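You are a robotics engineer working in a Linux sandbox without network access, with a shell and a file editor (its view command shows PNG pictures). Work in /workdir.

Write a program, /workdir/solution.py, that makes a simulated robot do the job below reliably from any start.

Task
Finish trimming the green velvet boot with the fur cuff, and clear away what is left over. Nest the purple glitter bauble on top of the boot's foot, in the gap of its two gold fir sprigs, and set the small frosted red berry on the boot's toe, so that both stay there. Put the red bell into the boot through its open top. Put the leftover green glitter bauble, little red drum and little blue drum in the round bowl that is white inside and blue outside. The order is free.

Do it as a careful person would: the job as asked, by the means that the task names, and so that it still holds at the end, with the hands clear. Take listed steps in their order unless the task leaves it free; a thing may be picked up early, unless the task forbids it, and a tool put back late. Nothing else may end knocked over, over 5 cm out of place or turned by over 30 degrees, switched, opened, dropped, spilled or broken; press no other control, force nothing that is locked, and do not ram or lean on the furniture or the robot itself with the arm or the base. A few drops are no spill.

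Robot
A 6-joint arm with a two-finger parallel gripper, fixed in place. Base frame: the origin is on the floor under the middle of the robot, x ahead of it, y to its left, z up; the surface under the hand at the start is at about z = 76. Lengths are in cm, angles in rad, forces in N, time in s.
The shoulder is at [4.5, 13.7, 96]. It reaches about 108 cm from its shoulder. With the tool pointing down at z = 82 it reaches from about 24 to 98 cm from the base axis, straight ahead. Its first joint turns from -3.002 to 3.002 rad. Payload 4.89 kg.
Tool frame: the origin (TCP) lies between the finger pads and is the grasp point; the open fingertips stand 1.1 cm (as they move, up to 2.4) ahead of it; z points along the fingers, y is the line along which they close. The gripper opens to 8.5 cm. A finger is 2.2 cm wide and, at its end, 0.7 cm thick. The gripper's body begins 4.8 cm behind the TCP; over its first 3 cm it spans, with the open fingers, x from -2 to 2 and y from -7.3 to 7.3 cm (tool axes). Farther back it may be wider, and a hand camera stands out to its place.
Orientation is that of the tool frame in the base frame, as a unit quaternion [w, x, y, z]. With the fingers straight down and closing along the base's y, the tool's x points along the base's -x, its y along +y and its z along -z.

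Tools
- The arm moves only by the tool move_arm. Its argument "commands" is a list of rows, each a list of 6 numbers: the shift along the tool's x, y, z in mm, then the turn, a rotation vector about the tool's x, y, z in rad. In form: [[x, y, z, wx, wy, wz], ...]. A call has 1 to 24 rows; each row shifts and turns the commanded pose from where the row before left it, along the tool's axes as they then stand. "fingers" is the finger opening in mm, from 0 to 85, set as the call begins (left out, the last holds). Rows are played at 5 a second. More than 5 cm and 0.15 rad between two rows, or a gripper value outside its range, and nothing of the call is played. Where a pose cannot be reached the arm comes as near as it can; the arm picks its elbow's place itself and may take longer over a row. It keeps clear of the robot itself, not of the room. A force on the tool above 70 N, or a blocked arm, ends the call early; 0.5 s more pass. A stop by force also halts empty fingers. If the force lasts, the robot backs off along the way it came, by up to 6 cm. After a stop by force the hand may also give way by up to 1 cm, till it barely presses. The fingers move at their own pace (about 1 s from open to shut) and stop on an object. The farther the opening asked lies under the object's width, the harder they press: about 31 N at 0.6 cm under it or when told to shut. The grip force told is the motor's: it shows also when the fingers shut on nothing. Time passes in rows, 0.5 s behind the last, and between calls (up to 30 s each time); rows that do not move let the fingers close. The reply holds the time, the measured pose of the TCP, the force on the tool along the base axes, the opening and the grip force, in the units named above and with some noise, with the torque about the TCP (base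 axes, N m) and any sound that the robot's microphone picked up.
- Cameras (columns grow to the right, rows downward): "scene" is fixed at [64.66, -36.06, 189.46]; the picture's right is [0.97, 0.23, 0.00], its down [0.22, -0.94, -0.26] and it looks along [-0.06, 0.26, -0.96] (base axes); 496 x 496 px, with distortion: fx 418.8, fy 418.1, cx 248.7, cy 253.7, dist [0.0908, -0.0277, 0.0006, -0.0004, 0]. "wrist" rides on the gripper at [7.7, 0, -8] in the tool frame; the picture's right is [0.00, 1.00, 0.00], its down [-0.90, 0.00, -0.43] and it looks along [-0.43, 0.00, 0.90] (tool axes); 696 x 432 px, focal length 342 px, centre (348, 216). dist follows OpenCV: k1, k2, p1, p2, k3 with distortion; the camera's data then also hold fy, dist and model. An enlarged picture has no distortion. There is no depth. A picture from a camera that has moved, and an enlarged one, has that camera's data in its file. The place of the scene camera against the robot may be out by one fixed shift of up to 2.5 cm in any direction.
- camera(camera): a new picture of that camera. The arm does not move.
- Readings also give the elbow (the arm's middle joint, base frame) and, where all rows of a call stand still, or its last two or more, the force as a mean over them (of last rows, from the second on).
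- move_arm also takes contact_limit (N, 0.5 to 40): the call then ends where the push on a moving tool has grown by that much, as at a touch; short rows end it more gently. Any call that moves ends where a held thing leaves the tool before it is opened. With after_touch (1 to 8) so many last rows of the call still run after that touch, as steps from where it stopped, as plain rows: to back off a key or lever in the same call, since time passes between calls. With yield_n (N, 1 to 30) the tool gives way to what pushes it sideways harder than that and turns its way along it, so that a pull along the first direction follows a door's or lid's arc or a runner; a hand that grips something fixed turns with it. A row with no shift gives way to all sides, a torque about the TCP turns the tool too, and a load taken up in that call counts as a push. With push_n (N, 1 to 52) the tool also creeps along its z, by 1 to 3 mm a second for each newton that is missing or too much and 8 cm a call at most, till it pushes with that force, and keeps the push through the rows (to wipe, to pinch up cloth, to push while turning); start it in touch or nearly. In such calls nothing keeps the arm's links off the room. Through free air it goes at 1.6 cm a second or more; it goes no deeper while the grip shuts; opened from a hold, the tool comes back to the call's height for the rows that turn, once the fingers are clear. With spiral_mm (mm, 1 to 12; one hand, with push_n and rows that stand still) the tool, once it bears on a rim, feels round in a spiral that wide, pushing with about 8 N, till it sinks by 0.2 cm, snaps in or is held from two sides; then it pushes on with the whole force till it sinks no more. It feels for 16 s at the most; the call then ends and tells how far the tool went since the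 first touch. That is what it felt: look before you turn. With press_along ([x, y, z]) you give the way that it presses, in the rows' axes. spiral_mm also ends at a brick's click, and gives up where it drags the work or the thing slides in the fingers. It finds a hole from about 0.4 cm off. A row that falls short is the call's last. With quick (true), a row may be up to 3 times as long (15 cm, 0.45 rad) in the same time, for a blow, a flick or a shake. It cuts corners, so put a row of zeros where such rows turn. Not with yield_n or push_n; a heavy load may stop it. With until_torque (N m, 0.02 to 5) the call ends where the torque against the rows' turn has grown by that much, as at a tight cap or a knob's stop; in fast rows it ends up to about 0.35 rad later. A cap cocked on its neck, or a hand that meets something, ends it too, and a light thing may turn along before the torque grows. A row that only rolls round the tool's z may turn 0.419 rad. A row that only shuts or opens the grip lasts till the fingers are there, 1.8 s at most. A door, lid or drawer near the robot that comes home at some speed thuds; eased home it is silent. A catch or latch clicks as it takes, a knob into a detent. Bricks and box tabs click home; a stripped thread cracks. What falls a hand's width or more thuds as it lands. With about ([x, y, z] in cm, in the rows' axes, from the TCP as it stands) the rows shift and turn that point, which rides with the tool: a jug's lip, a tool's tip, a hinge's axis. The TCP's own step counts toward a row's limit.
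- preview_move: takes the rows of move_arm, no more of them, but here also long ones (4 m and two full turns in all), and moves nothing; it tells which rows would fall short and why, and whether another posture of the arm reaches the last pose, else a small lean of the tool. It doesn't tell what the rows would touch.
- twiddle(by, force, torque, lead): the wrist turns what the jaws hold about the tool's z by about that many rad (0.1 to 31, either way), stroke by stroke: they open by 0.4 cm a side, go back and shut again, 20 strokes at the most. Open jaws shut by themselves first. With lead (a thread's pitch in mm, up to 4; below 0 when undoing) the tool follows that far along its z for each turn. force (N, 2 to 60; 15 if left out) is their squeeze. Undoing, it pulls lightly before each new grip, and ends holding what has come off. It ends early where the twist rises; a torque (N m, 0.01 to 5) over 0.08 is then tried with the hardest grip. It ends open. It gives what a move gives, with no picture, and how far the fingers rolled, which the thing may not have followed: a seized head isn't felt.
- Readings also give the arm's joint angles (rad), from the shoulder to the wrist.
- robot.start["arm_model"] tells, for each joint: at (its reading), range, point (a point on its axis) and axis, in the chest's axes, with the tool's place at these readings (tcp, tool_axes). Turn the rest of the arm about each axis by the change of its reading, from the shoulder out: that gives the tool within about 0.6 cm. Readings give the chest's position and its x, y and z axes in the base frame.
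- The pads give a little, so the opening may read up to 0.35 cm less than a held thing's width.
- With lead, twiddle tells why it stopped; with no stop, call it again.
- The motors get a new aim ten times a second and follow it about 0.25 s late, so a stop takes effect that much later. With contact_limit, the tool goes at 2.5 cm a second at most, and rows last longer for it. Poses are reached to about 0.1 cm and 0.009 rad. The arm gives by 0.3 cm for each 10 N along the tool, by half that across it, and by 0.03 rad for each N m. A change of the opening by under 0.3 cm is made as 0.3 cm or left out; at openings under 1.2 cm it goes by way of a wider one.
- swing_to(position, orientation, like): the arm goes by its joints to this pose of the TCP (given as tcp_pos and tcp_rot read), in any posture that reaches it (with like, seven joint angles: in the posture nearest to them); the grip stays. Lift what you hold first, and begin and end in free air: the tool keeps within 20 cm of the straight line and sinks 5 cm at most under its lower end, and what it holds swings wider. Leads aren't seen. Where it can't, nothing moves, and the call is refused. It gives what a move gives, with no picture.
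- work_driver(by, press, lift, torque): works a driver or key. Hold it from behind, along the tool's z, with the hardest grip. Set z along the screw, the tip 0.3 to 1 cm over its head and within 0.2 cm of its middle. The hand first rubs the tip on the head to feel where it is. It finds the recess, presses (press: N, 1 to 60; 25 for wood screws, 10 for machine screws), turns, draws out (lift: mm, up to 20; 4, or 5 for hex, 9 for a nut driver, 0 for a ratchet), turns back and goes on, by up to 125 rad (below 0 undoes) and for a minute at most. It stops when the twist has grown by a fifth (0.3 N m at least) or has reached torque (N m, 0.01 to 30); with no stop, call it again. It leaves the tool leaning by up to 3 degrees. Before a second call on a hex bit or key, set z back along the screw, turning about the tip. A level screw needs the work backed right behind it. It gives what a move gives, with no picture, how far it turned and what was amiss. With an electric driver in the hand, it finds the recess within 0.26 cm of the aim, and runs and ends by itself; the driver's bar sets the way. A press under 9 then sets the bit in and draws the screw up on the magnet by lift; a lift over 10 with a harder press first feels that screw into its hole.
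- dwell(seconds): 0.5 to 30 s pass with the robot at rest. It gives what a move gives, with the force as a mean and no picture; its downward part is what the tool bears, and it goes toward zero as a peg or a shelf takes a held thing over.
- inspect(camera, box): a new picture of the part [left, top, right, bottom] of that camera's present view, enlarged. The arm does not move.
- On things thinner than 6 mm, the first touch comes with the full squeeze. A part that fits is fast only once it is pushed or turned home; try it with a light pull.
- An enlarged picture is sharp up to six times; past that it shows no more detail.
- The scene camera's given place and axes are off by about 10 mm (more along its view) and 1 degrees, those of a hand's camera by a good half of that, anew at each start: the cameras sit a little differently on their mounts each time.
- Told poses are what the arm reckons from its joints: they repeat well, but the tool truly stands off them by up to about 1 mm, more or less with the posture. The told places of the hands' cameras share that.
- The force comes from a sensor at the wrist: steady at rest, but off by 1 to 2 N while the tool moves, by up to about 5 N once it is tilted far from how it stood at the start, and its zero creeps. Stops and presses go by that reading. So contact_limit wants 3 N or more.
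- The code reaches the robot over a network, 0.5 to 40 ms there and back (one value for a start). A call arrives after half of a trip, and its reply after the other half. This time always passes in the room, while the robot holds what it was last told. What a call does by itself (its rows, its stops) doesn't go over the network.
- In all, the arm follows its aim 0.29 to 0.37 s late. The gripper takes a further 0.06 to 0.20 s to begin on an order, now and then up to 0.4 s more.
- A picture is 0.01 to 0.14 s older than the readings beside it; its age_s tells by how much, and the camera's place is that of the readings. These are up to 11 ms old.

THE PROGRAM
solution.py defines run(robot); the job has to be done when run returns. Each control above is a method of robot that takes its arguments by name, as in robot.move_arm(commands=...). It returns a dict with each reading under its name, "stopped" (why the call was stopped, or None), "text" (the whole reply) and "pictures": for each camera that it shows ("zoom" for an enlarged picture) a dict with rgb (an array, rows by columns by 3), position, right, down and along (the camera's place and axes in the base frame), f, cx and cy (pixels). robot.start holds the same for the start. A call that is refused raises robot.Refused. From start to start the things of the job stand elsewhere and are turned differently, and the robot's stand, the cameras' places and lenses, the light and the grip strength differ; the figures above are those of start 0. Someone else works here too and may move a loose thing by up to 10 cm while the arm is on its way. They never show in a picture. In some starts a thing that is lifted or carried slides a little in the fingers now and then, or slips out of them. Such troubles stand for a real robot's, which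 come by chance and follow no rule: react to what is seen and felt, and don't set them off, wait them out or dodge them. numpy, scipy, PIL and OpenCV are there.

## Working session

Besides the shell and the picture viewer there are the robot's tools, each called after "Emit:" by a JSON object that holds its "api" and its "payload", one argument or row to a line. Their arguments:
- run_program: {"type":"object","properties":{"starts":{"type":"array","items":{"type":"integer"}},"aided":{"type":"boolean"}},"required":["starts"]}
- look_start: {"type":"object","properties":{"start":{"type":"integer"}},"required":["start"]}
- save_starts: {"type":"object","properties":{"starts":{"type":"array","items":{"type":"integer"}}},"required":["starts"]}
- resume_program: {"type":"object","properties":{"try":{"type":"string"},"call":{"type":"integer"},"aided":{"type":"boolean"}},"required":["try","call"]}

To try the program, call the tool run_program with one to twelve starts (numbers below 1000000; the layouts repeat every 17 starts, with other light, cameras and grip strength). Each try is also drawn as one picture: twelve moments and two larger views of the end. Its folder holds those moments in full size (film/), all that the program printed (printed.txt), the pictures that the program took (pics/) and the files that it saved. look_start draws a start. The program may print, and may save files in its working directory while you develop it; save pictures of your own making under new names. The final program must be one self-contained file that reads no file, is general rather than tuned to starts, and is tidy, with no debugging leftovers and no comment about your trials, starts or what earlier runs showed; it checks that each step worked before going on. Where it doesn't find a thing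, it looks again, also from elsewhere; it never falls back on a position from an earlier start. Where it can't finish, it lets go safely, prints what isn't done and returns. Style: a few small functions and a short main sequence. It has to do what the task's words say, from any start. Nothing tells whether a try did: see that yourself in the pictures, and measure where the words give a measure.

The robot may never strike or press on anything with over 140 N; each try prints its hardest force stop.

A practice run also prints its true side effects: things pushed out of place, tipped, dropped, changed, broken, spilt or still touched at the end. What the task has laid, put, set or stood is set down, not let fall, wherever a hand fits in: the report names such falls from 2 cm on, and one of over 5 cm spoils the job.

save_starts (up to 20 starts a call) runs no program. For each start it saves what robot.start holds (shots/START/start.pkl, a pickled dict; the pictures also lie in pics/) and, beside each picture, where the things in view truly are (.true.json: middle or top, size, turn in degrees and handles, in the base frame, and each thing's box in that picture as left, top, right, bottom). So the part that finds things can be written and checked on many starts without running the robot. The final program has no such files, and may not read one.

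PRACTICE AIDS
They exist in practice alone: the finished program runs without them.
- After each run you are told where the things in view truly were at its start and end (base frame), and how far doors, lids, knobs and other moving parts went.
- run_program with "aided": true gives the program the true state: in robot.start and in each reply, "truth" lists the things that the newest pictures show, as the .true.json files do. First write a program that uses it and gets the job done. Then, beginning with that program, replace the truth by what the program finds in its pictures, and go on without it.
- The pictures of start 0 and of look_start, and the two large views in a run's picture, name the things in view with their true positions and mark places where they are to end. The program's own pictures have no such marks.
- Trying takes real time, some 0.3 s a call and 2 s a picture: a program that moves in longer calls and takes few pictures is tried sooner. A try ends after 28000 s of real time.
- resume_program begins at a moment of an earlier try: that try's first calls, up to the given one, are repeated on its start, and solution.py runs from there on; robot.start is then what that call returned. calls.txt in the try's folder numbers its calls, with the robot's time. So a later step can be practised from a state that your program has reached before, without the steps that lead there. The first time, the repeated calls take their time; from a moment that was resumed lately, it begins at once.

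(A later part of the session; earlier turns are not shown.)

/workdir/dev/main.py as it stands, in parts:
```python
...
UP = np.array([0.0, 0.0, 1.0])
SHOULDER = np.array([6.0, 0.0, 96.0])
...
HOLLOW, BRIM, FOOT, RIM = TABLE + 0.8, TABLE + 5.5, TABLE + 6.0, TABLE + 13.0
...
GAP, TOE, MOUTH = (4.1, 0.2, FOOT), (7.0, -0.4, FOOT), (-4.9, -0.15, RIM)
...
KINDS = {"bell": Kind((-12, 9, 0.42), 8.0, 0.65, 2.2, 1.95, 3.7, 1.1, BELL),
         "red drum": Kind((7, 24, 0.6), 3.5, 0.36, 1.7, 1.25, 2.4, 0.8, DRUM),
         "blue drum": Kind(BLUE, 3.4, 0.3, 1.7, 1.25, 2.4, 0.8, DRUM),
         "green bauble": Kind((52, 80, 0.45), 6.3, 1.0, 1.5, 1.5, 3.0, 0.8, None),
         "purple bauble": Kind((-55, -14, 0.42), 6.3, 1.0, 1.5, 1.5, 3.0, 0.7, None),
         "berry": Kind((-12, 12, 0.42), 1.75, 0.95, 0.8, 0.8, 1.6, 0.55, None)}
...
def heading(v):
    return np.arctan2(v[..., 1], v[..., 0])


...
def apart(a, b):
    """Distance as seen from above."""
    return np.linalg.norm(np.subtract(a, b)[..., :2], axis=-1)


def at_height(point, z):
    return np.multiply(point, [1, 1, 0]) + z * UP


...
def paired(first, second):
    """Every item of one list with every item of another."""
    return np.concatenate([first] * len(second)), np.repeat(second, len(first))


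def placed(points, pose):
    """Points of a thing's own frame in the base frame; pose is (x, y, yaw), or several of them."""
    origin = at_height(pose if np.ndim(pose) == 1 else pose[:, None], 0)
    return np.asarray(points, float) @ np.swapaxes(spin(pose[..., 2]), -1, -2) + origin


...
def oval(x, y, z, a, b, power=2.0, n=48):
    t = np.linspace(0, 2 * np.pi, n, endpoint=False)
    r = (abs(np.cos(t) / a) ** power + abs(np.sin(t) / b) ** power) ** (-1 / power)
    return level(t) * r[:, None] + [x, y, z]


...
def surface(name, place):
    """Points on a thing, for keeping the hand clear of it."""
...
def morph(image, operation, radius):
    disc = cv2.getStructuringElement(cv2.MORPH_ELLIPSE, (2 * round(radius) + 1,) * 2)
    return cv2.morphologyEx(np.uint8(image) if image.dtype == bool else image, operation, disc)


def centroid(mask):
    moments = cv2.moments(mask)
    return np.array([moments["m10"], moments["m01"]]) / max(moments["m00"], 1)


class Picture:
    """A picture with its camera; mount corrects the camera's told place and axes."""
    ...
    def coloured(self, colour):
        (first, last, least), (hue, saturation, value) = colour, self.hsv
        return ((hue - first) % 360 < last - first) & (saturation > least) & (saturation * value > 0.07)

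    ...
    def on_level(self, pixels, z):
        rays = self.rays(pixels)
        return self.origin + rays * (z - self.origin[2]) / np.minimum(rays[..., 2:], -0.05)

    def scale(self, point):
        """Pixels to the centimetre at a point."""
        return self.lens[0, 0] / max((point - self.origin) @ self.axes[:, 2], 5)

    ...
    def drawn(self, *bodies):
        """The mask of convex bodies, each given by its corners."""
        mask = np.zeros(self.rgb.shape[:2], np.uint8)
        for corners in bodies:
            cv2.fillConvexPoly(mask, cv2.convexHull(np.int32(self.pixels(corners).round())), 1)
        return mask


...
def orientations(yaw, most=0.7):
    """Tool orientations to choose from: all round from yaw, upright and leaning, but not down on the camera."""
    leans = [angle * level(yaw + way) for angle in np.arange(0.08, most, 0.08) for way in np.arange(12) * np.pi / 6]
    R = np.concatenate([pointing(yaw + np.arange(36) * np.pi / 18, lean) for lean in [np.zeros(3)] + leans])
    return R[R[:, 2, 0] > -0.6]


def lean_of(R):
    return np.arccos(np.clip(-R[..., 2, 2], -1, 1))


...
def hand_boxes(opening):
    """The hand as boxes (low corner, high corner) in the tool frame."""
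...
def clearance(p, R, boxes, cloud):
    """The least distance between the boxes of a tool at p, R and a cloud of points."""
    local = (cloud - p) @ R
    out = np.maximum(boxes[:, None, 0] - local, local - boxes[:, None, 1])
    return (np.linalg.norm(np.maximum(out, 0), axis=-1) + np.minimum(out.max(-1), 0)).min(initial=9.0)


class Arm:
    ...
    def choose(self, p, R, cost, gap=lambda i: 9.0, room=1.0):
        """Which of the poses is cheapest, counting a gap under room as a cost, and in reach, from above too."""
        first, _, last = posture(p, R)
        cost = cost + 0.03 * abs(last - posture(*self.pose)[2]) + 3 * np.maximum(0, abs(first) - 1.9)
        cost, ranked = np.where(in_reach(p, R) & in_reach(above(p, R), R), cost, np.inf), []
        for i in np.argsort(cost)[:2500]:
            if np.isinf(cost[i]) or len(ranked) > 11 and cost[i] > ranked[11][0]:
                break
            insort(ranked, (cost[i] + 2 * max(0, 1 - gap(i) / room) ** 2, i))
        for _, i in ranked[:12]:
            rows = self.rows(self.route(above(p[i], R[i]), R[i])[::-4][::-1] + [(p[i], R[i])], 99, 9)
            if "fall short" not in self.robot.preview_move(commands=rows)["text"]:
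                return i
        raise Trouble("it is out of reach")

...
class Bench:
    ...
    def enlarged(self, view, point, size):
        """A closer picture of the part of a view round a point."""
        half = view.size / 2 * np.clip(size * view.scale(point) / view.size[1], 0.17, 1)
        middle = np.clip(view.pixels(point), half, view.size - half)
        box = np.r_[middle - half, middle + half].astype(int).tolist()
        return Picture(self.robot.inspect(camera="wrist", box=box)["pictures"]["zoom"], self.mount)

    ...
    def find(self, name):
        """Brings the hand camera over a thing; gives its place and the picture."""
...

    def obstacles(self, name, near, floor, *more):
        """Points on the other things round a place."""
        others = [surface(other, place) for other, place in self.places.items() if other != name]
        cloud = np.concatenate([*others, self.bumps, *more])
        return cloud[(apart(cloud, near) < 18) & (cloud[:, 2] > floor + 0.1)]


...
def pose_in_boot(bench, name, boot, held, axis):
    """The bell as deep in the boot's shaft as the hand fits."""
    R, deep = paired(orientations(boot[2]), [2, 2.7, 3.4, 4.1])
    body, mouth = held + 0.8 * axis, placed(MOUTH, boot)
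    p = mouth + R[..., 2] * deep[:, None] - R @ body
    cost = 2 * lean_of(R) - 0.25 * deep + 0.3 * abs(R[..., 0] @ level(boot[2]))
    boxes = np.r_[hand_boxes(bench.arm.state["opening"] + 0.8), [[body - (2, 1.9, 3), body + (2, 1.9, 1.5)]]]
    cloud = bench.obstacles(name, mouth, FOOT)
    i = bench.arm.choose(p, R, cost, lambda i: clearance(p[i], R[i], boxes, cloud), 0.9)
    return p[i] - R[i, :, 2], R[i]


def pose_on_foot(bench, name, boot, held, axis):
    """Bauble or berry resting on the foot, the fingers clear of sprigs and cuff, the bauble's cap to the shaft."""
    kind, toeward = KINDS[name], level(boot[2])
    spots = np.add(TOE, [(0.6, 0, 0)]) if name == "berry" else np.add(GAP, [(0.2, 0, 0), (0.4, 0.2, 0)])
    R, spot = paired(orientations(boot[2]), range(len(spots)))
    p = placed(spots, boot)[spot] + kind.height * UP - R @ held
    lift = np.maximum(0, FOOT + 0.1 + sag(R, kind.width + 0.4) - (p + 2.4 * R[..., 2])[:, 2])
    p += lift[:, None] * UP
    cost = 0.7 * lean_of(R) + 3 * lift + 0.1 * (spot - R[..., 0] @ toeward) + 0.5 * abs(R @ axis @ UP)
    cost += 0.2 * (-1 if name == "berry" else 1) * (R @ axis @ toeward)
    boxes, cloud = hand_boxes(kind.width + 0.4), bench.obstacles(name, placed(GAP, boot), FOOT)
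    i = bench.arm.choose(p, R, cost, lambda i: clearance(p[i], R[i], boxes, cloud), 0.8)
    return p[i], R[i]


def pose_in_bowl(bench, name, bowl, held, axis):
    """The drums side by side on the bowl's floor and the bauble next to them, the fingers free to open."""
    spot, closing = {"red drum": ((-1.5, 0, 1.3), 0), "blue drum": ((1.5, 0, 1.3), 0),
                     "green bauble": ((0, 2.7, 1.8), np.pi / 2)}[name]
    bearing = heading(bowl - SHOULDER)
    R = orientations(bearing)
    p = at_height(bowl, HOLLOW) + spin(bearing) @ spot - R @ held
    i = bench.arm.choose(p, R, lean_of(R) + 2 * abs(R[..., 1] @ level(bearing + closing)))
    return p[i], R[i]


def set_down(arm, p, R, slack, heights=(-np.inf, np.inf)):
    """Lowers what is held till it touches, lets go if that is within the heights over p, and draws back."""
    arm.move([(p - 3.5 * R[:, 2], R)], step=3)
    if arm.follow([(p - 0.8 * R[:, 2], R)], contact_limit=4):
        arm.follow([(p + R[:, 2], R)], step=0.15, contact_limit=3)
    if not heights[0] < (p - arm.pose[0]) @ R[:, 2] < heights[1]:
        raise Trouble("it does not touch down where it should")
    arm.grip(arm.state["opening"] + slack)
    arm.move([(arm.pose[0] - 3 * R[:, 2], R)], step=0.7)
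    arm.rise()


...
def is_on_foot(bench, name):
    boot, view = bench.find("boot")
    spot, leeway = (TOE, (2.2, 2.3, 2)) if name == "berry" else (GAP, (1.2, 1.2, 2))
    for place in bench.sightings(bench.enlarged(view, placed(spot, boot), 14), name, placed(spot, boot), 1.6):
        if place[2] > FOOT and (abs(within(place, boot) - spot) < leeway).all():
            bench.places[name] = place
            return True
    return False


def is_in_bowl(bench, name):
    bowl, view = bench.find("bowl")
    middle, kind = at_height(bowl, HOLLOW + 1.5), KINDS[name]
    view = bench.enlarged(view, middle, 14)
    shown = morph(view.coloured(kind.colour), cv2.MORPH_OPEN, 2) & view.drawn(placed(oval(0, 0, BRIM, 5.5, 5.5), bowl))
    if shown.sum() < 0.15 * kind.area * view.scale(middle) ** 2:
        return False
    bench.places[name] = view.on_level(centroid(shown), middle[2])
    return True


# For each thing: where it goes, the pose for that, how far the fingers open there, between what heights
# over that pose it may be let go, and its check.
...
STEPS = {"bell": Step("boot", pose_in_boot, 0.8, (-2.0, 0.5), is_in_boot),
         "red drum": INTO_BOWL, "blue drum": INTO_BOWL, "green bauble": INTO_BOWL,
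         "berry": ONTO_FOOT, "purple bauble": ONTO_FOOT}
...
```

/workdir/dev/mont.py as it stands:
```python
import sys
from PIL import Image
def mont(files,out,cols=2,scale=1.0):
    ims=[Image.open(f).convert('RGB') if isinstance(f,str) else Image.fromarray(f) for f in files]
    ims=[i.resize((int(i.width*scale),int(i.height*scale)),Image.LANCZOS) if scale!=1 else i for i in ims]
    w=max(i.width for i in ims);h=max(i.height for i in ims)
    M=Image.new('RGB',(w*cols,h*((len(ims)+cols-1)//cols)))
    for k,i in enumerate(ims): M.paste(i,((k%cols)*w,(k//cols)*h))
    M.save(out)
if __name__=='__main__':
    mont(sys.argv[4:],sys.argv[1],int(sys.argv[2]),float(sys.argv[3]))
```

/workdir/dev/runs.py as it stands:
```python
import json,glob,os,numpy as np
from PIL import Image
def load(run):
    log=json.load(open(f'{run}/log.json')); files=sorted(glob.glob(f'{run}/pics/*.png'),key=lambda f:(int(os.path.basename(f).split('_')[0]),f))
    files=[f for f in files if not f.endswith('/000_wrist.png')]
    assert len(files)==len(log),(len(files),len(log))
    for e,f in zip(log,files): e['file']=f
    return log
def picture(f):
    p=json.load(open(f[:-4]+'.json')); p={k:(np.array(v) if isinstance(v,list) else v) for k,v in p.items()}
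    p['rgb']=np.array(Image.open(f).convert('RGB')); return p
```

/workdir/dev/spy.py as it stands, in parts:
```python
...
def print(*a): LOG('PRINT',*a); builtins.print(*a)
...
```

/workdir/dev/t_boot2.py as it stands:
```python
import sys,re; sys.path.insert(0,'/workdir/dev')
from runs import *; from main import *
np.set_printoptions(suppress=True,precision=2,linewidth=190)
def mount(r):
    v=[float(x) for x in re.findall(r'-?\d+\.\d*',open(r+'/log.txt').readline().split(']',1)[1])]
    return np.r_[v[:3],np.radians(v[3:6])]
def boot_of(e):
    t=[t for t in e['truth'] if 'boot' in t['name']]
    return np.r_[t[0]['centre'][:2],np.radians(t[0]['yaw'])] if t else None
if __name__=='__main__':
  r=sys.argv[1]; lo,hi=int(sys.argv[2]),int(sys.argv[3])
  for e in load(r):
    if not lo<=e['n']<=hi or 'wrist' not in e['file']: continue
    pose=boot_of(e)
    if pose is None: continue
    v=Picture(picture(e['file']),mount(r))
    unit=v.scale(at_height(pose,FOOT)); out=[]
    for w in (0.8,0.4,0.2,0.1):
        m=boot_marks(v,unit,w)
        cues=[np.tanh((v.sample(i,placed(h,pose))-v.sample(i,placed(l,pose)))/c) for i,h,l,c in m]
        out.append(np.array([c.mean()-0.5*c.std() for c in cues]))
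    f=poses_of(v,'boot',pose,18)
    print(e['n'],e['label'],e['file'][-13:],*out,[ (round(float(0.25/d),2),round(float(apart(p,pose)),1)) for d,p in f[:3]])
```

```bash
cd /workdir && cat > dev/t_gap.py <<'E'
import sys; sys.path.insert(0,'/workdir/dev')
from main import *
np.set_printoptions(suppress=True,precision=2,linewidth=190)
cloud=surface('boot',np.zeros(3)); cloud=cloud[(cloud[:,2]>FOOT+0.1)&(cloud[:,0]>-4)]
cloud=np.r_[cloud,surface('berry',np.array([7.6,-0.4,FOOT+0.8]))]
R=orientations(0.0,0.5); R=R[(R[:,0,0]>0.3)&(R[:,0,2]<0.1)]
boxes=hand_boxes(3.4)
for held in ([0,0,1.7],[0,0,2.0],[0,0,1.35],[-0.5,0,1.7],[-0.5,0,2.0],[-0.5,0,1.35]):
  for spot in ((4.3,0.2),(4.5,0.4),(4.5,0.7),(4.8,0.4),(4.8,0.7)):
    p=np.r_[spot,FOOT+1.5]-R@np.array(held,float)
    g=np.array([clearance(p[i],R[i],boxes,cloud) for i in range(len(R))]); L=lean_of(R)
    out=[]
    for m in (0.01,0.17,0.33,0.5):
        i=np.where(L<m,g,-9).argmax(); out.append(f"{g[i]:.2f}(yaw{np.degrees(heading(R[i,:,0])):.0f},z{-R[i,0,2]:.2f},{-R[i,1,2]:.2f})")
    print(held,spot,*out)
E
python3 dev/t_gap.py
```

```text
[0, 0, 1.7] (4.3, 0.2) 0.04(yaw-20,z-0.00,-0.00) 0.20(yaw-20,z0.08,0.14) 0.41(yaw-50,z0.27,0.16) 0.76(yaw-30,z0.23,0.40)
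[0, 0, 1.7] (4.5, 0.4) 0.23(yaw-20,z-0.00,-0.00) 0.34(yaw-20,z0.08,0.14) 0.51(yaw-30,z0.16,0.27) 0.86(yaw-30,z0.23,0.40)
[0, 0, 1.7] (4.5, 0.7) 0.42(yaw-20,z-0.00,-0.00) 0.47(yaw-20,z0.14,0.08) 0.67(yaw-41,z0.27,0.16) 0.95(yaw-51,z0.40,0.23)
[0, 0, 1.7] (4.8, 0.4) 0.33(yaw-20,z-0.00,-0.00) 0.46(yaw-20,z0.00,0.16) 0.61(yaw-20,z0.16,0.27) 0.98(yaw-30,z0.23,0.40)
[0, 0, 1.7] (4.8, 0.7) 0.58(yaw-20,z-0.00,-0.00) 0.64(yaw-20,z0.14,0.08) 0.74(yaw-41,z0.27,0.16) 1.04(yaw-30,z0.23,0.40)
[0, 0, 2.0] (4.3, 0.2) 0.18(yaw-20,z-0.00,-0.00) 0.39(yaw-20,z0.08,0.14) 0.61(yaw-41,z0.27,0.16) 0.88(yaw-42,z0.40,0.23)
[0, 0, 2.0] (4.5, 0.4) 0.38(yaw-20,z-0.00,-0.00) 0.53(yaw-20,z0.08,0.14) 0.73(yaw-30,z0.16,0.27) 1.00(yaw-42,z0.40,0.23)
[0, 0, 2.0] (4.5, 0.7) 0.42(yaw-20,z-0.00,-0.00) 0.51(yaw-30,z0.16,-0.00) 0.89(yaw-41,z0.27,0.16) 1.06(yaw-42,z0.40,0.23)
[0, 0, 2.0] (4.8, 0.4) 0.46(yaw-20,z-0.00,-0.00) 0.62(yaw-20,z0.08,0.14) 0.89(yaw-30,z0.16,0.27) 1.10(yaw-30,z0.23,0.40)
[0, 0, 2.0] (4.8, 0.7) 0.70(yaw-20,z-0.00,-0.00) 0.75(yaw-20,z0.07,0.04) 0.94(yaw-41,z0.27,0.16) 1.11(yaw-42,z0.40,0.23)
[0, 0, 1.35] (4.3, 0.2) -0.09(yaw-10,z-0.00,-0.00) 0.00(yaw-20,z0.00,0.16) 0.15(yaw-61,z0.31,-0.00) 0.50(yaw-51,z0.40,0.23)
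[0, 0, 1.35] (4.5, 0.4) 0.08(yaw-20,z-0.00,-0.00) 0.20(yaw-30,z-0.00,-0.16) 0.26(yaw-20,z0.16,0.27) 0.61(yaw-30,z0.23,0.40)
[0, 0, 1.35] (4.5, 0.7) 0.32(yaw-20,z-0.00,-0.00) 0.45(yaw-20,z-0.00,-0.16) 0.45(yaw-29,z0.16,-0.27) 0.82(yaw-51,z0.40,0.23)
[0, 0, 1.35] (4.8, 0.4) 0.16(yaw-20,z-0.00,-0.00) 0.34(yaw-30,z-0.00,-0.16) 0.41(yaw-19,z0.00,0.31) 0.63(yaw-30,z0.23,0.40)
[0, 0, 1.35] (4.8, 0.7) 0.44(yaw-20,z-0.00,-0.00) 0.57(yaw-20,z-0.00,-0.16) 0.60(yaw-20,z0.16,0.27) 0.80(yaw-30,z0.23,0.40)
[-0.5, 0, 1.7] (4.3, 0.2) 0.08(yaw-10,z-0.00,-0.00) 0.25(yaw-10,z0.08,0.14) 0.48(yaw-19,z0.00,0.31) 0.75(yaw-30,z0.23,0.40)
[-0.5, 0, 1.7] (4.5, 0.4) 0.24(yaw-10,z-0.00,-0.00) 0.42(yaw-10,z0.08,0.14) 0.63(yaw-19,z0.00,0.31) 0.82(yaw-30,z0.23,0.40)
[-0.5, 0, 1.7] (4.5, 0.7) 0.49(yaw-20,z-0.00,-0.00) 0.62(yaw-20,z0.00,0.16) 0.73(yaw-20,z0.16,0.27) 1.01(yaw-30,z0.23,0.40)
[-0.5, 0, 1.7] (4.8, 0.4) 0.35(yaw-0,z-0.00,-0.00) 0.48(yaw-10,z0.00,0.16) 0.72(yaw-19,z0.00,0.31) 0.89(yaw-21,z0.23,0.40)
[-0.5, 0, 1.7] (4.8, 0.7) 0.58(yaw-20,z-0.00,-0.00) 0.70(yaw-20,z0.00,0.16) 0.83(yaw-20,z0.16,0.27) 1.02(yaw-21,z0.23,0.40)
[-0.5, 0, 2.0] (4.3, 0.2) 0.23(yaw-10,z-0.00,-0.00) 0.46(yaw-10,z0.08,0.14) 0.71(yaw-30,z0.16,0.27) 0.91(yaw-21,z0.23,0.40)
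[-0.5, 0, 2.0] (4.5, 0.4) 0.44(yaw-10,z-0.00,-0.00) 0.58(yaw-20,z0.00,0.16) 0.78(yaw-30,z0.16,0.27) 1.02(yaw-21,z0.23,0.40)
[-0.5, 0, 2.0] (4.5, 0.7) 0.63(yaw-20,z-0.00,-0.00) 0.76(yaw-20,z0.08,0.14) 0.92(yaw-30,z0.16,0.27) 1.08(yaw-30,z0.19,0.34)
[-0.5, 0, 2.0] (4.8, 0.4) 0.48(yaw-10,z-0.00,-0.00) 0.70(yaw-10,z0.08,0.14) 0.97(yaw-19,z0.00,0.31) 1.09(yaw-21,z0.23,0.40)
[-0.5, 0, 2.0] (4.8, 0.7) 0.72(yaw-20,z-0.00,-0.00) 0.90(yaw-20,z0.00,0.16) 1.06(yaw-20,z0.16,0.27) 1.18(yaw-21,z0.23,0.40)
[-0.5, 0, 1.35] (4.3, 0.2) -0.06(yaw-0,z-0.00,-0.00) 0.04(yaw-10,z-0.08,0.14) 0.20(yaw-19,z0.00,0.31) 0.47(yaw-39,z0.23,0.40)
[-0.5, 0, 1.35] (4.5, 0.4) 0.10(yaw-30,z-0.00,-0.00) 0.23(yaw0,z0.08,-0.14) 0.36(yaw-19,z0.00,0.31) 0.52(yaw-30,z0.23,0.40)
[-0.5, 0, 1.35] (4.5, 0.7) 0.33(yaw-20,z-0.00,-0.00) 0.47(yaw-10,z-0.00,-0.16) 0.53(yaw-19,z0.00,0.31) 0.67(yaw-30,z0.23,0.40)
[-0.5, 0, 1.35] (4.8, 0.4) 0.28(yaw-0,z-0.00,-0.00) 0.41(yaw-0,z-0.00,-0.16) 0.46(yaw-10,z0.00,0.31) 0.55(yaw-30,z0.23,0.40)
[-0.5, 0, 1.35] (4.8, 0.7) 0.51(yaw-30,z-0.00,-0.00) 0.59(yaw-20,z-0.08,-0.14) 0.65(yaw-19,z0.00,0.31) 0.75(yaw-21,z0.23,0.40)
```

```bash
cd /workdir && python3 - <<'E'
s=open('dev/main.py').read()
def rep(a,b,n=1):
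    global s
    assert s.count(a)>=1,a
    s=s.replace(a,b)
rep('np.add(GAP, [(0.2, 0, 0), (0.4, 0.2, 0)])','np.add(GAP, [(0.4, 0.2, 0), (0.6, 0.4, 0)])')
rep('''clearance(p[i], R[i], boxes, cloud), 0.8)''','''clearance(p[i], R[i], boxes, cloud))''')
rep('''clearance(p[i], R[i], boxes, cloud), 0.9)''','''clearance(p[i], R[i], boxes, cloud))''')
rep('''cost[i] + 2 * max(0, 1 - gap(i) / room) ** 2''','''cost[i] + 3 * max(0, 1 - gap(i) / room) ** 2''')
rep('[2, 2.7, 3.4, 4.1]','[1.3, 2, 2.7, 3.4, 4.1]')
rep('''(GAP, (1.2, 1.2, 2))''','''(GAP, (1.4, 1.3, 2))''')
a=s.index('def pose_in_bowl('); b=s.index('def set_down(')
s=s[:a]+'''def pose_in_bowl(bench, name, bowl, held, axis):
    """On the bowl's floor beside what lies there already, the fingers free to open."""
    others = np.reshape(list(bench.contents(bowl).values()), (-1, 3))
    spots = np.r_[oval(0, 0, HOLLOW, 2, 2, n=18), oval(0, 0, HOLLOW + 0.3, 2.8, 2.8, n=18)] + at_height(bowl, 0)
    crowding = (np.maximum(0, 3.6 - apart(spots[:, None], others)) ** 2).sum(1) + 0.2 * apart(spots, bowl)
    R, spot = paired(orientations(heading(bowl - SHOULDER), 0.3), np.argsort(crowding)[:18])
    p = spots[spot] + KINDS[name].height * UP - R @ held
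    boxes = hand_boxes(bench.arm.state["opening"] + 0.7)
    cloud = bench.obstacles(name, bowl, HOLLOW)
    i = bench.arm.choose(p, R, 2 * crowding[spot] + 3 * lean_of(R), lambda i: clearance(p[i], R[i], boxes, cloud), 0.8)
    return p[i], R[i]


'''+s[b:]
a=s.index('def is_in_bowl('); b=s.index('# For each thing: where it goes')
s=s[:a]+'''def is_in_bowl(bench, name):
    return name in bench.contents(bench.find("bowl")[0])


'''+s[b:]
rep('''    def obstacles(self''','''    def contents(self, bowl):
        """Notes and tells where the things that were moved show in the bowl, which the hand camera is over."""
        middle, found = at_height(bowl, HOLLOW + 1.5), {}
        view = self.enlarged(self.view(), middle, 14)
        inside = view.drawn(placed(oval(0, 0, BRIM, 5.5, 5.5), bowl))
        for name in (name for name in self.taken_from if STEPS[name].goal == "bowl"):
            shown = morph(view.coloured(KINDS[name].colour), cv2.MORPH_OPEN, 2) & inside
            if shown.sum() > 0.15 * KINDS[name].area * view.scale(middle) ** 2:
                found[name] = view.on_level(centroid(shown), middle[2])
        self.places.update(found)
        return found

    def obstacles(self''')
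open('dev/main.py','w').write(s)
E
cat > dev/t_bowl.py <<'E'
import sys,glob; sys.path.insert(0,'/workdir/dev')
from t_boot2 import *
import mont
ims=[]
for r in sorted(glob.glob('runs/01[34]_*'),key=lambda r:int(r.split('start')[-1])):
    L=[e for e in load(r) if e['label']=='after bowl' and 'zoom' in e['file']]; out=[]
    for k,e in enumerate(L[:3]):
        v=Picture(picture(e['file']),mount(r)); t=[t for t in e['truth'] if 'bowl' in t['name']][0]; bowl=np.r_[t['centre'][:2],0]
        middle=at_height(bowl,HOLLOW+1.5); inside=v.drawn(placed(oval(0,0,BRIM,5.5,5.5),bowl)); o=[]
        for n in('red drum','blue drum','green bauble'):
            shown=morph(v.coloured(KINDS[n].colour),cv2.MORPH_OPEN,2)&inside; a=shown.sum()/KINDS[n].area/v.scale(middle)**2
            T=[t for t in e['truth'] if n.split()[1] in t['name']]
            o.append(f"{a:.2f}"+(f"({min(apart(t['centre'],v.on_level(centroid(shown),middle[2])) for t in T):.1f})" if a>0.15 and T else ''))
        out.append(' '.join(o))
        if k==1: ims.append(v.rgb[:,130:570])
    print(r[-7:],' | '.join(out))
mont.mont(ims,'/tmp/m.png',6,0.5)
E
python3 dev/t_bowl.py
```

```text
_start0 0.84(0.2) 0.00 0.00 | 0.86(0.2) 0.57(0.1) 0.00 | 0.84(0.1) 0.61(0.1) 0.94(0.2)
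_start1 0.74(0.1) 0.00 0.00 | 0.73(0.1) 0.50(0.2) 0.00 | 0.66(0.1) 0.62(0.1) 0.95(0.4)
_start2 0.87(0.1) 0.00 0.00 | 0.87(0.2) 0.57(0.2) 0.00 | 0.84(0.2) 0.60(0.3) 1.10(0.2)
_start3 0.96(0.1) 0.00 0.00 | 0.97(0.1) 0.61(0.2) 0.00 | 0.90(0.1) 0.64(0.3) 1.04(0.1)
_start5 0.78(0.1) 0.00 0.00 | 0.81(0.0) 0.60(0.1) 0.00 | 0.68(0.0) 0.70(0.1) 1.09(0.4)
_start6 0.95(0.1) 0.00 0.00 | 0.96(0.1) 0.53(0.1) 0.00 | 0.87(0.1) 0.58(0.1) 1.03(0.5)
_start7 0.81(0.1) 0.00 0.00 | 0.79(0.2) 0.54(0.1) 0.00 | 0.76(0.2) 0.60(0.1) 0.93(0.1)
_start8 0.87(0.1) 0.00 0.00 | 0.86(0.1) 0.54(0.1) 0.00 | 0.86(0.0) 0.61(0.1) 0.98(0.4)
_start9 0.95(0.1) 0.00 0.00 | 0.95(0.1) 0.53(0.1) 0.00 | 0.85(0.0) 0.59(0.2) 1.07(0.4)
start10 0.79(0.1) 0.00 0.00 | 0.81(0.1) 0.58(0.1) 0.00 | 0.91(0.1) 0.64(0.1) 0.94(0.4)
start11 0.76(0.1) 0.00 0.00 | 0.75(0.1) 0.59(0.1) 0.00 | 0.68(0.1) 0.53(0.2) 1.02(0.2)
start12 0.82(0.2) 0.00 0.00 | 0.85(0.2) 0.54(0.1) 0.00 | 0.83(0.1) 0.56(0.2) 1.05(0.1)
start13 0.94(0.2) 0.00 0.00 | 0.93(0.2) 0.55(0.1) 0.00 | 0.92(0.1) 0.59(0.1) 0.85(0.2)
start14 0.92(0.2) 0.00 0.00 | 0.92(0.2) 0.57(0.3) 0.00 | 0.83(0.2) 0.62(0.2) 0.95(0.6)
start15 0.97(0.2) 0.00 0.00 | 0.99(0.2) 0.54(0.2) 0.00 | 0.84(0.1) 0.65(0.2) 1.01(0.5)
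start16 0.91(0.1) 0.00 0.00 | 0.90(0.1) 0.49(0.1) 0.00 | 0.83(0.1) 0.54(0.1) 0.88(0.5)
```

View /tmp/m.png

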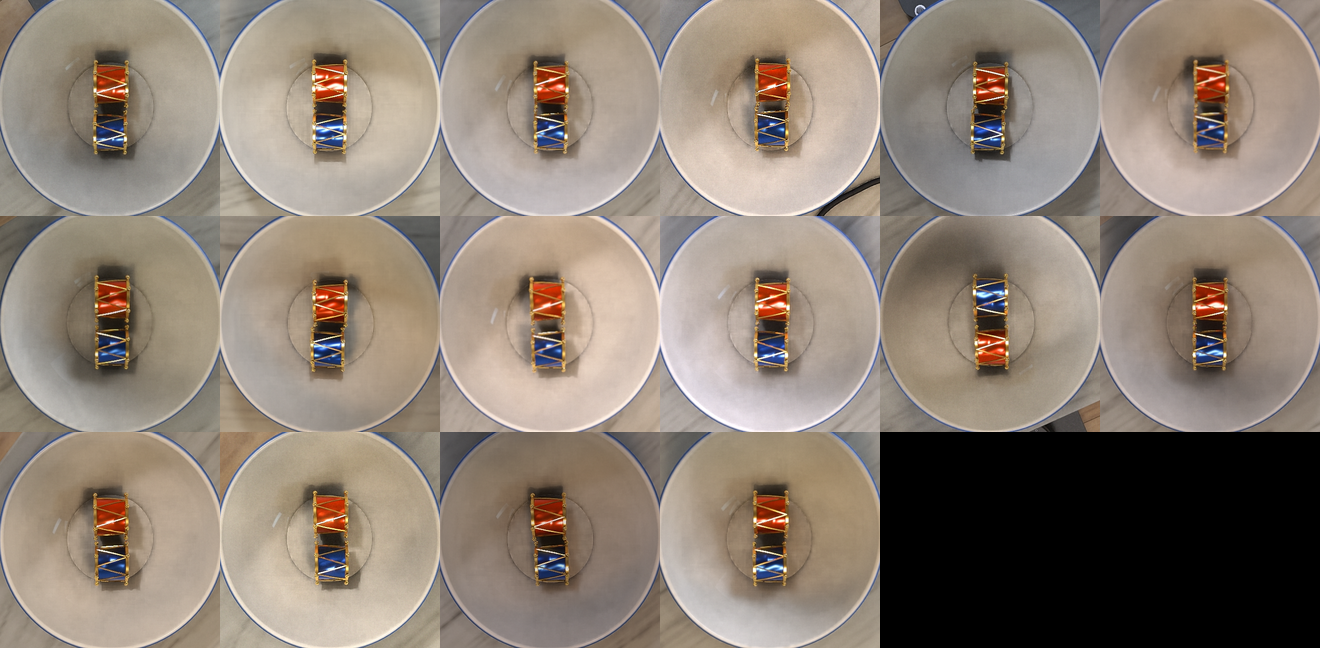

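```bash
cd /workdir && wc -l dev/main.py && sed -n 1,330p dev/main.py
```

```text
899 dev/main.py
"""Trims the velvet boot with bauble, berry and bell, and puts the leftover ornaments in the bowl.

The scene camera tells roughly where things are; the hand camera, calibrated on the table's grain,
measures each thing before it is touched and checks it once it has been set down. Lengths are in cm.
"""
from bisect import insort
from collections import namedtuple
from contextlib import suppress
from functools import cached_property
from itertools import combinations

import cv2
import numpy as np
from scipy.ndimage import map_coordinates
from scipy.optimize import least_squares
from scipy.spatial.transform import Rotation

UP = np.array([0.0, 0.0, 1.0])
SHOULDER = np.array([6.0, 0.0, 96.0])
CAMERA = np.array([7.7, 0.0, -8.0])
TABLE = 76.0
TRAVEL = TABLE + 19.5

# Heights of the bowl's floor and brim, and of the boot's foot and rim.
HOLLOW, BRIM, FOOT, RIM = TABLE + 0.8, TABLE + 5.5, TABLE + 6.0, TABLE + 13.0

# The boot in its own frame, x toward the toe; the sprigs' corners have their height over the foot.
GAP, TOE, MOUTH = (4.1, 0.2, FOOT), (7.0, -0.4, FOOT), (-4.9, -0.15, RIM)
GLUE = [(1.58, 1.45), (3.27, -2.17)]
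CORD = [(0, -4.02), (2, -4.03), (6, -3.97), (7, -3.92), (8, -3.75), (9, -3.15), (9.5, -2.5), (9.95, -1.5),
        (10.12, -0.4), (9.75, 0.8), (9, 1.8), (8, 2.5), (7, 2.9), (6, 3.2), (5, 3.33), (4, 3.35)]
OPENING = [(-0.2, 0), (-0.3, 1), (-0.65, 2), (-1.4, 2.9), (-3, 3.35), (-5, 3.6), (-7, 3.45), (-8.3, 2.7), (-9.1, 1.6),
           (-9.3, -1), (-8.7, -2.3), (-7.7, -3.5), (-6, -4.05), (-4, -3.9), (-2.2, -3.6), (-1, -2.6), (-0.4, -1.3)]
SPRIGS = ([(1.6, 1.3, 0.6), (2.7, 1.6, 1.3), (3.55, 2.6, 2.6), (3.7, 3.7, 2.9), (3.6, 3, 1), (4.9, 6, 2), (1, 3, 2.7)],
          [(3.1, -1.8, 0.4), (3.3, -2.5, 1.15), (4.9, -2.9, 1.2), (5.7, -3.3, 1), (6.8, -6, 2.2), (2.7, -5.5, 2.6)])

# Turned shapes: radii along the axis, and the (pitch, height) at which they can come to rest.
BELL = [(2.95, 0.15), (2.1, 0.7), (1.25, 1.05), (-0.1, 1.25), (-0.6, 1.85)], [(-0.4, 1.73), (np.pi / 2, 0.6)]
DRUM = [(-1.05, 1.4), (-0.85, 1.4), (-0.8, 1.1), (0.8, 1.1), (0.85, 1.4), (1.05, 1.4)], [(0, 1.25), (np.pi / 2, 1.1)]

# A colour is a range of hues and a least saturation; area is that of a thing's coloured patch, fill the
# share of its disc that has the colour, width what the fingers hold and depth how far past its middle they go.
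GOLD, BLUE, VIVID = (24, 52, 0.42), (208, 255, 0.3), (0, 360, 0.42)
Kind = namedtuple("Kind", "colour area fill radius height width depth shape")
KINDS = {"bell": Kind((-12, 9, 0.42), 8.0, 0.65, 2.2, 1.95, 3.7, 1.1, BELL),
         "red drum": Kind((7, 24, 0.6), 3.5, 0.36, 1.7, 1.25, 2.4, 0.8, DRUM),
         "blue drum": Kind(BLUE, 3.4, 0.3, 1.7, 1.25, 2.4, 0.8, DRUM),
         "green bauble": Kind((52, 80, 0.45), 6.3, 1.0, 1.5, 1.5, 3.0, 0.8, None),
         "purple bauble": Kind((-55, -14, 0.42), 6.3, 1.0, 1.5, 1.5, 3.0, 0.7, None),
         "berry": Kind((-12, 12, 0.42), 1.75, 0.95, 0.8, 0.8, 1.6, 0.55, None)}


class Trouble(Exception):
    """A step did not work out."""


class Hopeless(Trouble):
    """A step did not work out, and trying it again at once will not help."""


# ---------------------------------------------------------------- geometry

def wrap(angle):
    return (angle + np.pi) % (2 * np.pi) - np.pi


def heading(v):
    return np.arctan2(v[..., 1], v[..., 0])


def level(angle):
    return np.stack([np.cos(angle), np.sin(angle), np.zeros_like(angle)], -1)


def spin(angle):
    return Rotation.from_rotvec(np.multiply.outer(angle, UP)).as_matrix()


def apart(a, b):
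    """Distance as seen from above."""
    return np.linalg.norm(np.subtract(a, b)[..., :2], axis=-1)


def at_height(point, z):
    return np.multiply(point, [1, 1, 0]) + z * UP


def across(axis):
    """Two directions square to an axis and to each other."""
    return np.linalg.svd([axis])[2][1:]


def grid(*axes):
    return np.stack(np.meshgrid(*axes), -1).reshape(-1, len(axes))


def paired(first, second):
    """Every item of one list with every item of another."""
    return np.concatenate([first] * len(second)), np.repeat(second, len(first))


def placed(points, pose):
    """Points of a thing's own frame in the base frame; pose is (x, y, yaw), or several of them."""
    origin = at_height(pose if np.ndim(pose) == 1 else pose[:, None], 0)
    return np.asarray(points, float) @ np.swapaxes(spin(pose[..., 2]), -1, -2) + origin


def within(point, pose):
    """A point of the base frame in a thing's own frame."""
    return (point - at_height(pose, 0)) @ spin(pose[2])


def oval(x, y, z, a, b, power=2.0, n=48):
    t = np.linspace(0, 2 * np.pi, n, endpoint=False)
    r = (abs(np.cos(t) / a) ** power + abs(np.sin(t) / b) ** power) ** (-1 / power)
    return level(t) * r[:, None] + [x, y, z]


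def inset(outline, z, by):
    """The points of an anticlockwise outline at a height, moved inward."""
    points = np.c_[outline, np.full(len(outline), z)]
    return points + by * level(heading(np.gradient(points, axis=0)) + np.pi / 2)


def surface(name, place):
    """Points on a thing, for keeping the hand clear of it."""
    if name == "boot":
        rings = [oval(0, -0.2, z, 10.3, 3.9, 2.8, 70) for z in (TABLE + 1, TABLE + 3.5, FOOT)]
        rings += [oval(-4.9, -0.15, z, 4.5, 3.7, 2.5, 56) for z in np.arange(FOOT + 1, RIM + 0.1, 1)]
        rings += [oval(-4.7, -0.1, RIM - z, 5.8, 4.8, 2.5, 56) for z in (4, 2.7, 1.4, 0.2)]
        sprigs = [np.linspace(a, b, 6) + FOOT * UP for corners in SPRIGS for a, b in combinations(corners, 2)]
        return placed(np.concatenate(rings + sprigs), place)
    if name == "bowl":
        rings = [oval(0, 0, TABLE + z, r, r) for r, z in ((4.3, 1.8), (5.6, 3.6), (6.45, 5.5))]
        return placed(np.concatenate(rings), place)
    dome = np.concatenate([oval(0, 0, np.sin(t), np.cos(t), np.cos(t), n=14) for t in (0, 0.6, 1.2)])
    return place + KINDS[name].radius * dome


# ---------------------------------------------------------------- pictures

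def blur(image, sigma):
    return cv2.GaussianBlur(np.float32(image), (0, 0), sigma)


def morph(image, operation, radius):
    disc = cv2.getStructuringElement(cv2.MORPH_ELLIPSE, (2 * round(radius) + 1,) * 2)
    return cv2.morphologyEx(np.uint8(image) if image.dtype == bool else image, operation, disc)


def centroid(mask):
    moments = cv2.moments(mask)
    return np.array([moments["m10"], moments["m01"]]) / max(moments["m00"], 1)


class Picture:
    """A picture with its camera; mount corrects the camera's told place and axes."""

    def __init__(self, data, mount=np.zeros(6)):
        axes = np.array([data["right"], data["down"], data["along"]], float).T
        self.origin = data["position"] + axes @ mount[:3]
        self.axes = axes @ Rotation.from_rotvec(mount[3:]).as_matrix()
        self.lens = np.array([[data["f"], 0, data["cx"] - 0.5], [0, data["f"], data["cy"] - 0.5], [0, 0, 1]])
        self.rgb = np.ascontiguousarray(data["rgb"])
        self.size = np.array(self.rgb.shape[1::-1])

    @cached_property
    def hsv(self):
        return np.moveaxis(cv2.cvtColor(np.float32(self.rgb / 255), cv2.COLOR_RGB2HSV), -1, 0)

    @cached_property
    def logs(self):
        """The logarithms of red, green and blue, whose differences hardly depend on the light."""
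        return np.moveaxis(np.log(self.rgb + 12.0), -1, 0)

    @cached_property
    def bare_logs(self):
        """The same with red and purple things painted over in the colours round them."""
        trimmings = morph(self.coloured((-55, 12, 0.42)), cv2.MORPH_DILATE, 3)
        return np.moveaxis(np.log(cv2.inpaint(self.rgb, trimmings, 3, cv2.INPAINT_TELEA) + 12.0), -1, 0)

    def coloured(self, colour):
        (first, last, least), (hue, saturation, value) = colour, self.hsv
        return ((hue - first) % 360 < last - first) & (saturation > least) & (saturation * value > 0.07)

    def pixels(self, points):
        q = (points - self.origin) @ self.axes @ self.lens.T
        return q[..., :2] / np.maximum(q[..., 2:], 0.1)

    def shows(self, points):
        return (abs(self.pixels(points) - self.size / 2) < self.size / 2).all(-1)

    def rays(self, pixels):
        rays = np.insert(np.asarray(pixels, float), 2, 1, -1) @ np.linalg.inv(self.lens).T @ self.axes.T
        return rays / np.linalg.norm(rays, axis=-1, keepdims=True)

    def on_level(self, pixels, z):
        rays = self.rays(pixels)
        return self.origin + rays * (z - self.origin[2]) / np.minimum(rays[..., 2:], -0.05)

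    def scale(self, point):
        """Pixels to the centimetre at a point."""
        return self.lens[0, 0] / max((point - self.origin) @ self.axes[:, 2], 5)

    def sample(self, image, points):
        return map_coordinates(image, np.moveaxis(self.pixels(points), -1, 0)[::-1], order=1, mode="nearest")

    def drawn(self, *bodies):
        """The mask of convex bodies, each given by its corners."""
        mask = np.zeros(self.rgb.shape[:2], np.uint8)
        for corners in bodies:
            cv2.fillConvexPoly(mask, cv2.convexHull(np.int32(self.pixels(corners).round())), 1)
        return mask


def stitched(tiles, size):
    """One picture from enlarged parts of a view, the first of them at the top left."""
    whole = Picture(dict(tiles[0], rgb=np.zeros((size, size, 3), np.uint8)))
    for tile in map(Picture, tiles):
        warp = whole.lens @ np.linalg.inv(tile.lens)
        cv2.warpAffine(tile.rgb, warp[:2], (size, size), whole.rgb, borderMode=cv2.BORDER_TRANSPARENT)
    return whole


def calibrated(shots):
    """The error of the hand camera's mount, from the table's grain as it shows in several pictures."""
    sift, pairs = cv2.SIFT_create(contrastThreshold=0.01), []
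    views = [Picture(shot) for shot in shots]
    marks = [sift.detectAndCompute(cv2.cvtColor(view.rgb, cv2.COLOR_RGB2GRAY), None) for view in views]
    for i, j in combinations(range(len(shots)), 2):
        matches = cv2.BFMatcher().knnMatch(marks[i][1], marks[j][1], k=2)
        matches = [best for best, second in matches if best.distance < 0.8 * second.distance]
        a = np.reshape([marks[i][0][match.queryIdx].pt for match in matches], (-1, 2)) - 0.25
        b = np.reshape([marks[j][0][match.trainIdx].pt for match in matches], (-1, 2)) - 0.25
        agree = apart(views[i].on_level(a, TABLE), views[j].on_level(b, TABLE)) < 3
        pairs.append((i, j, a[agree], b[agree]))

    def misfit(mount):
        seen = [Picture(shot, mount) for shot in shots]
        gaps = [seen[i].on_level(a, TABLE) - seen[j].on_level(b, TABLE) for i, j, a, b in pairs]
        return np.r_[np.concatenate(gaps)[:, :2].ravel(), mount * np.repeat([0.05, 3], 3)]

    mount = np.zeros(6)
    for scale in (0.5, 0.15, 0.05):
        mount = least_squares(misfit, mount, loss="cauchy", f_scale=scale).x
    return mount


# ---------------------------------------------------------------- finding the boot and the bowl

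def boot_marks(view, unit, width):
    """What tells the boot at a sharpness: (image, points high in it, points low in it, their contrast)."""
    red, green, blue = (blur(channel, width * unit / 2) for channel in view.bare_logs)
    light, fur = (red + green + blue) / 3, inset(OPENING, RIM, -min(0.5, 1.5 * width))
    cuff = (light, fur, inset(OPENING, RIM, 1.5 * width), 0.8)
    if width > 0.3:
        velvet, sprigs = inset(CORD, FOOT, 1.2), [(2.6, 4.2, FOOT + 1.5), (4.3, -4.3, FOOT + 1.5)]
        return [cuff, (red - green, sprigs, velvet[[4, 10]], 0.3), (green - red, velvet[2:14], fur[2:14], 0.15)]
    dots, around = (np.concatenate([oval(x, y, FOOT + 0.15, r, r, n=6) for x, y in GLUE])
                    for r in (0.3, 0.4 + 1.5 * width))
    cord, beside = (inset(CORD, FOOT + 0.15, by) for by in (0, 0.2 + 1.5 * width))
    return [cuff, (light, np.r_[cord, dots], np.r_[beside, around], 0.6)]


def bowl_marks(view, unit, width):
    """What tells the bowl: a dark blue edge between its white inside and the table."""
    red, _, blue = view.logs
    blueness = blur(morph(blue - 1.5 * red, cv2.MORPH_DILATE, width * unit / 2), width * unit / 2)
    edge, inner, outer = (oval(0, 0, BRIM, r, r, n=24) for r in (6.5, 6.3 - 2 * width, 6.7 + 2 * width))
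    return [(blueness, edge, inner, 0.3), (blueness, edge, outer, 0.2)]


def agreement(view, marks, poses):
    """How well a thing's marks show at each of the poses, up to 1; the first two are a must."""
    fits = []
    for part in np.array_split(poses, len(poses) // 9000 + 1):
        cues = [np.tanh((view.sample(image, placed(high, part)) - view.sample(image, placed(low, part))) / contrast)
                for image, high, low, contrast in marks]
        cues = [cue.mean(1) - 0.5 * cue.std(1) for cue in cues]
        fits.extend((np.mean(cues, 0) + np.min(cues[:2], 0)) / 2)
    return np.array(fits)


def poses_of(view, name, middle, span):
    """Poses that the boot or the bowl may have within span of a place, as (doubt, pose)."""
    marks, turns, coarsest = (boot_marks, 1, 0.8) if name == "boot" else (bowl_marks, 0, 0.4)
    unit, finest = view.scale(at_height(middle, FOOT)), 0.2 if span > 30 else 0.1
    stages = [(width, marks(view, unit, width)) for width in (0.8, 0.4, 0.2, 0.1) if finest <= width <= coarsest]
    steps = np.arange(-span, span, 1.5 * coarsest)
    poses = grid(steps + middle[0], steps + middle[1], np.arange(1 + 23 * turns) * np.pi / 12)
    poses = poses[(abs(apart(poses, SHOULDER) - 65) < 47) & view.shows(at_height(poses, FOOT))]
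    fits, found = agreement(view, stages[0][1], poses), []
    while len(poses) and len(found) < 8:
        best = poses[fits.argmax()]
        others = (apart(poses, best) > 4) | (abs(wrap(poses[:, 2] - best[2])) > 0.6)
        poses, fits = poses[others], fits[others]
        for width, pairs in stages:
            steps = np.arange(-6, 7) * width / 4
            around = best + grid(steps, steps, np.unique(turns * steps / 4))
            fit = agreement(view, pairs, around)
            best = around[fit.argmax()]
        found.append((0.25 / max(fit.max(), 0.01), best))
    return found


def stands_at(view, name, pose):
    """Whether the boot or the bowl, which the hand may partly hide, still shows a mark just where it was."""
    marks = (boot_marks if name == "boot" else bowl_marks)(view, view.scale(at_height(pose, FOOT)), 0.2)
    return any(agreement(view, [mark], pose[None])[0] > 0.28 for mark in marks)


# ---------------------------------------------------------------- finding the small things

def patches_of(view, kind, resting_place):
    """Coloured patches that may be a thing of this kind, as (doubt, place)."""
    own, gold, vivid, found = view.coloured(kind.colour), view.coloured(GOLD), view.coloured(VIVID), []
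    laced = kind.shape is DRUM
    joined = morph(own, cv2.MORPH_CLOSE, (0.45 if laced else 0.2) * view.scale(view.on_level(view.size / 2, TABLE)))
    _, _, boxes, middles = cv2.connectedComponentsWithStats(joined)
    rows, columns = np.indices(own.shape)
    for box, middle in zip(boxes[1:], middles[1:]):
        whole = box[4] > 20 and box[:2].min() > 0 and (box[:2] + box[2:4] < view.size).all()
        place = resting_place(view, middle, kind.height) if whole else None
        if place is None or not 15 < apart(place, SHOULDER) < 115:
            continue
        unit = view.scale(place)
        size = np.log(box[4] / unit ** 2 * (view.rays(middle) @ view.axes[:, 2]) / kind.area)
        if abs(size) < 1.3:
            r = np.hypot(columns - middle[0], rows - middle[1]) / unit
            body, ring = r < 0.9 * kind.radius, abs(r - kind.radius - 1.6) < 1
```

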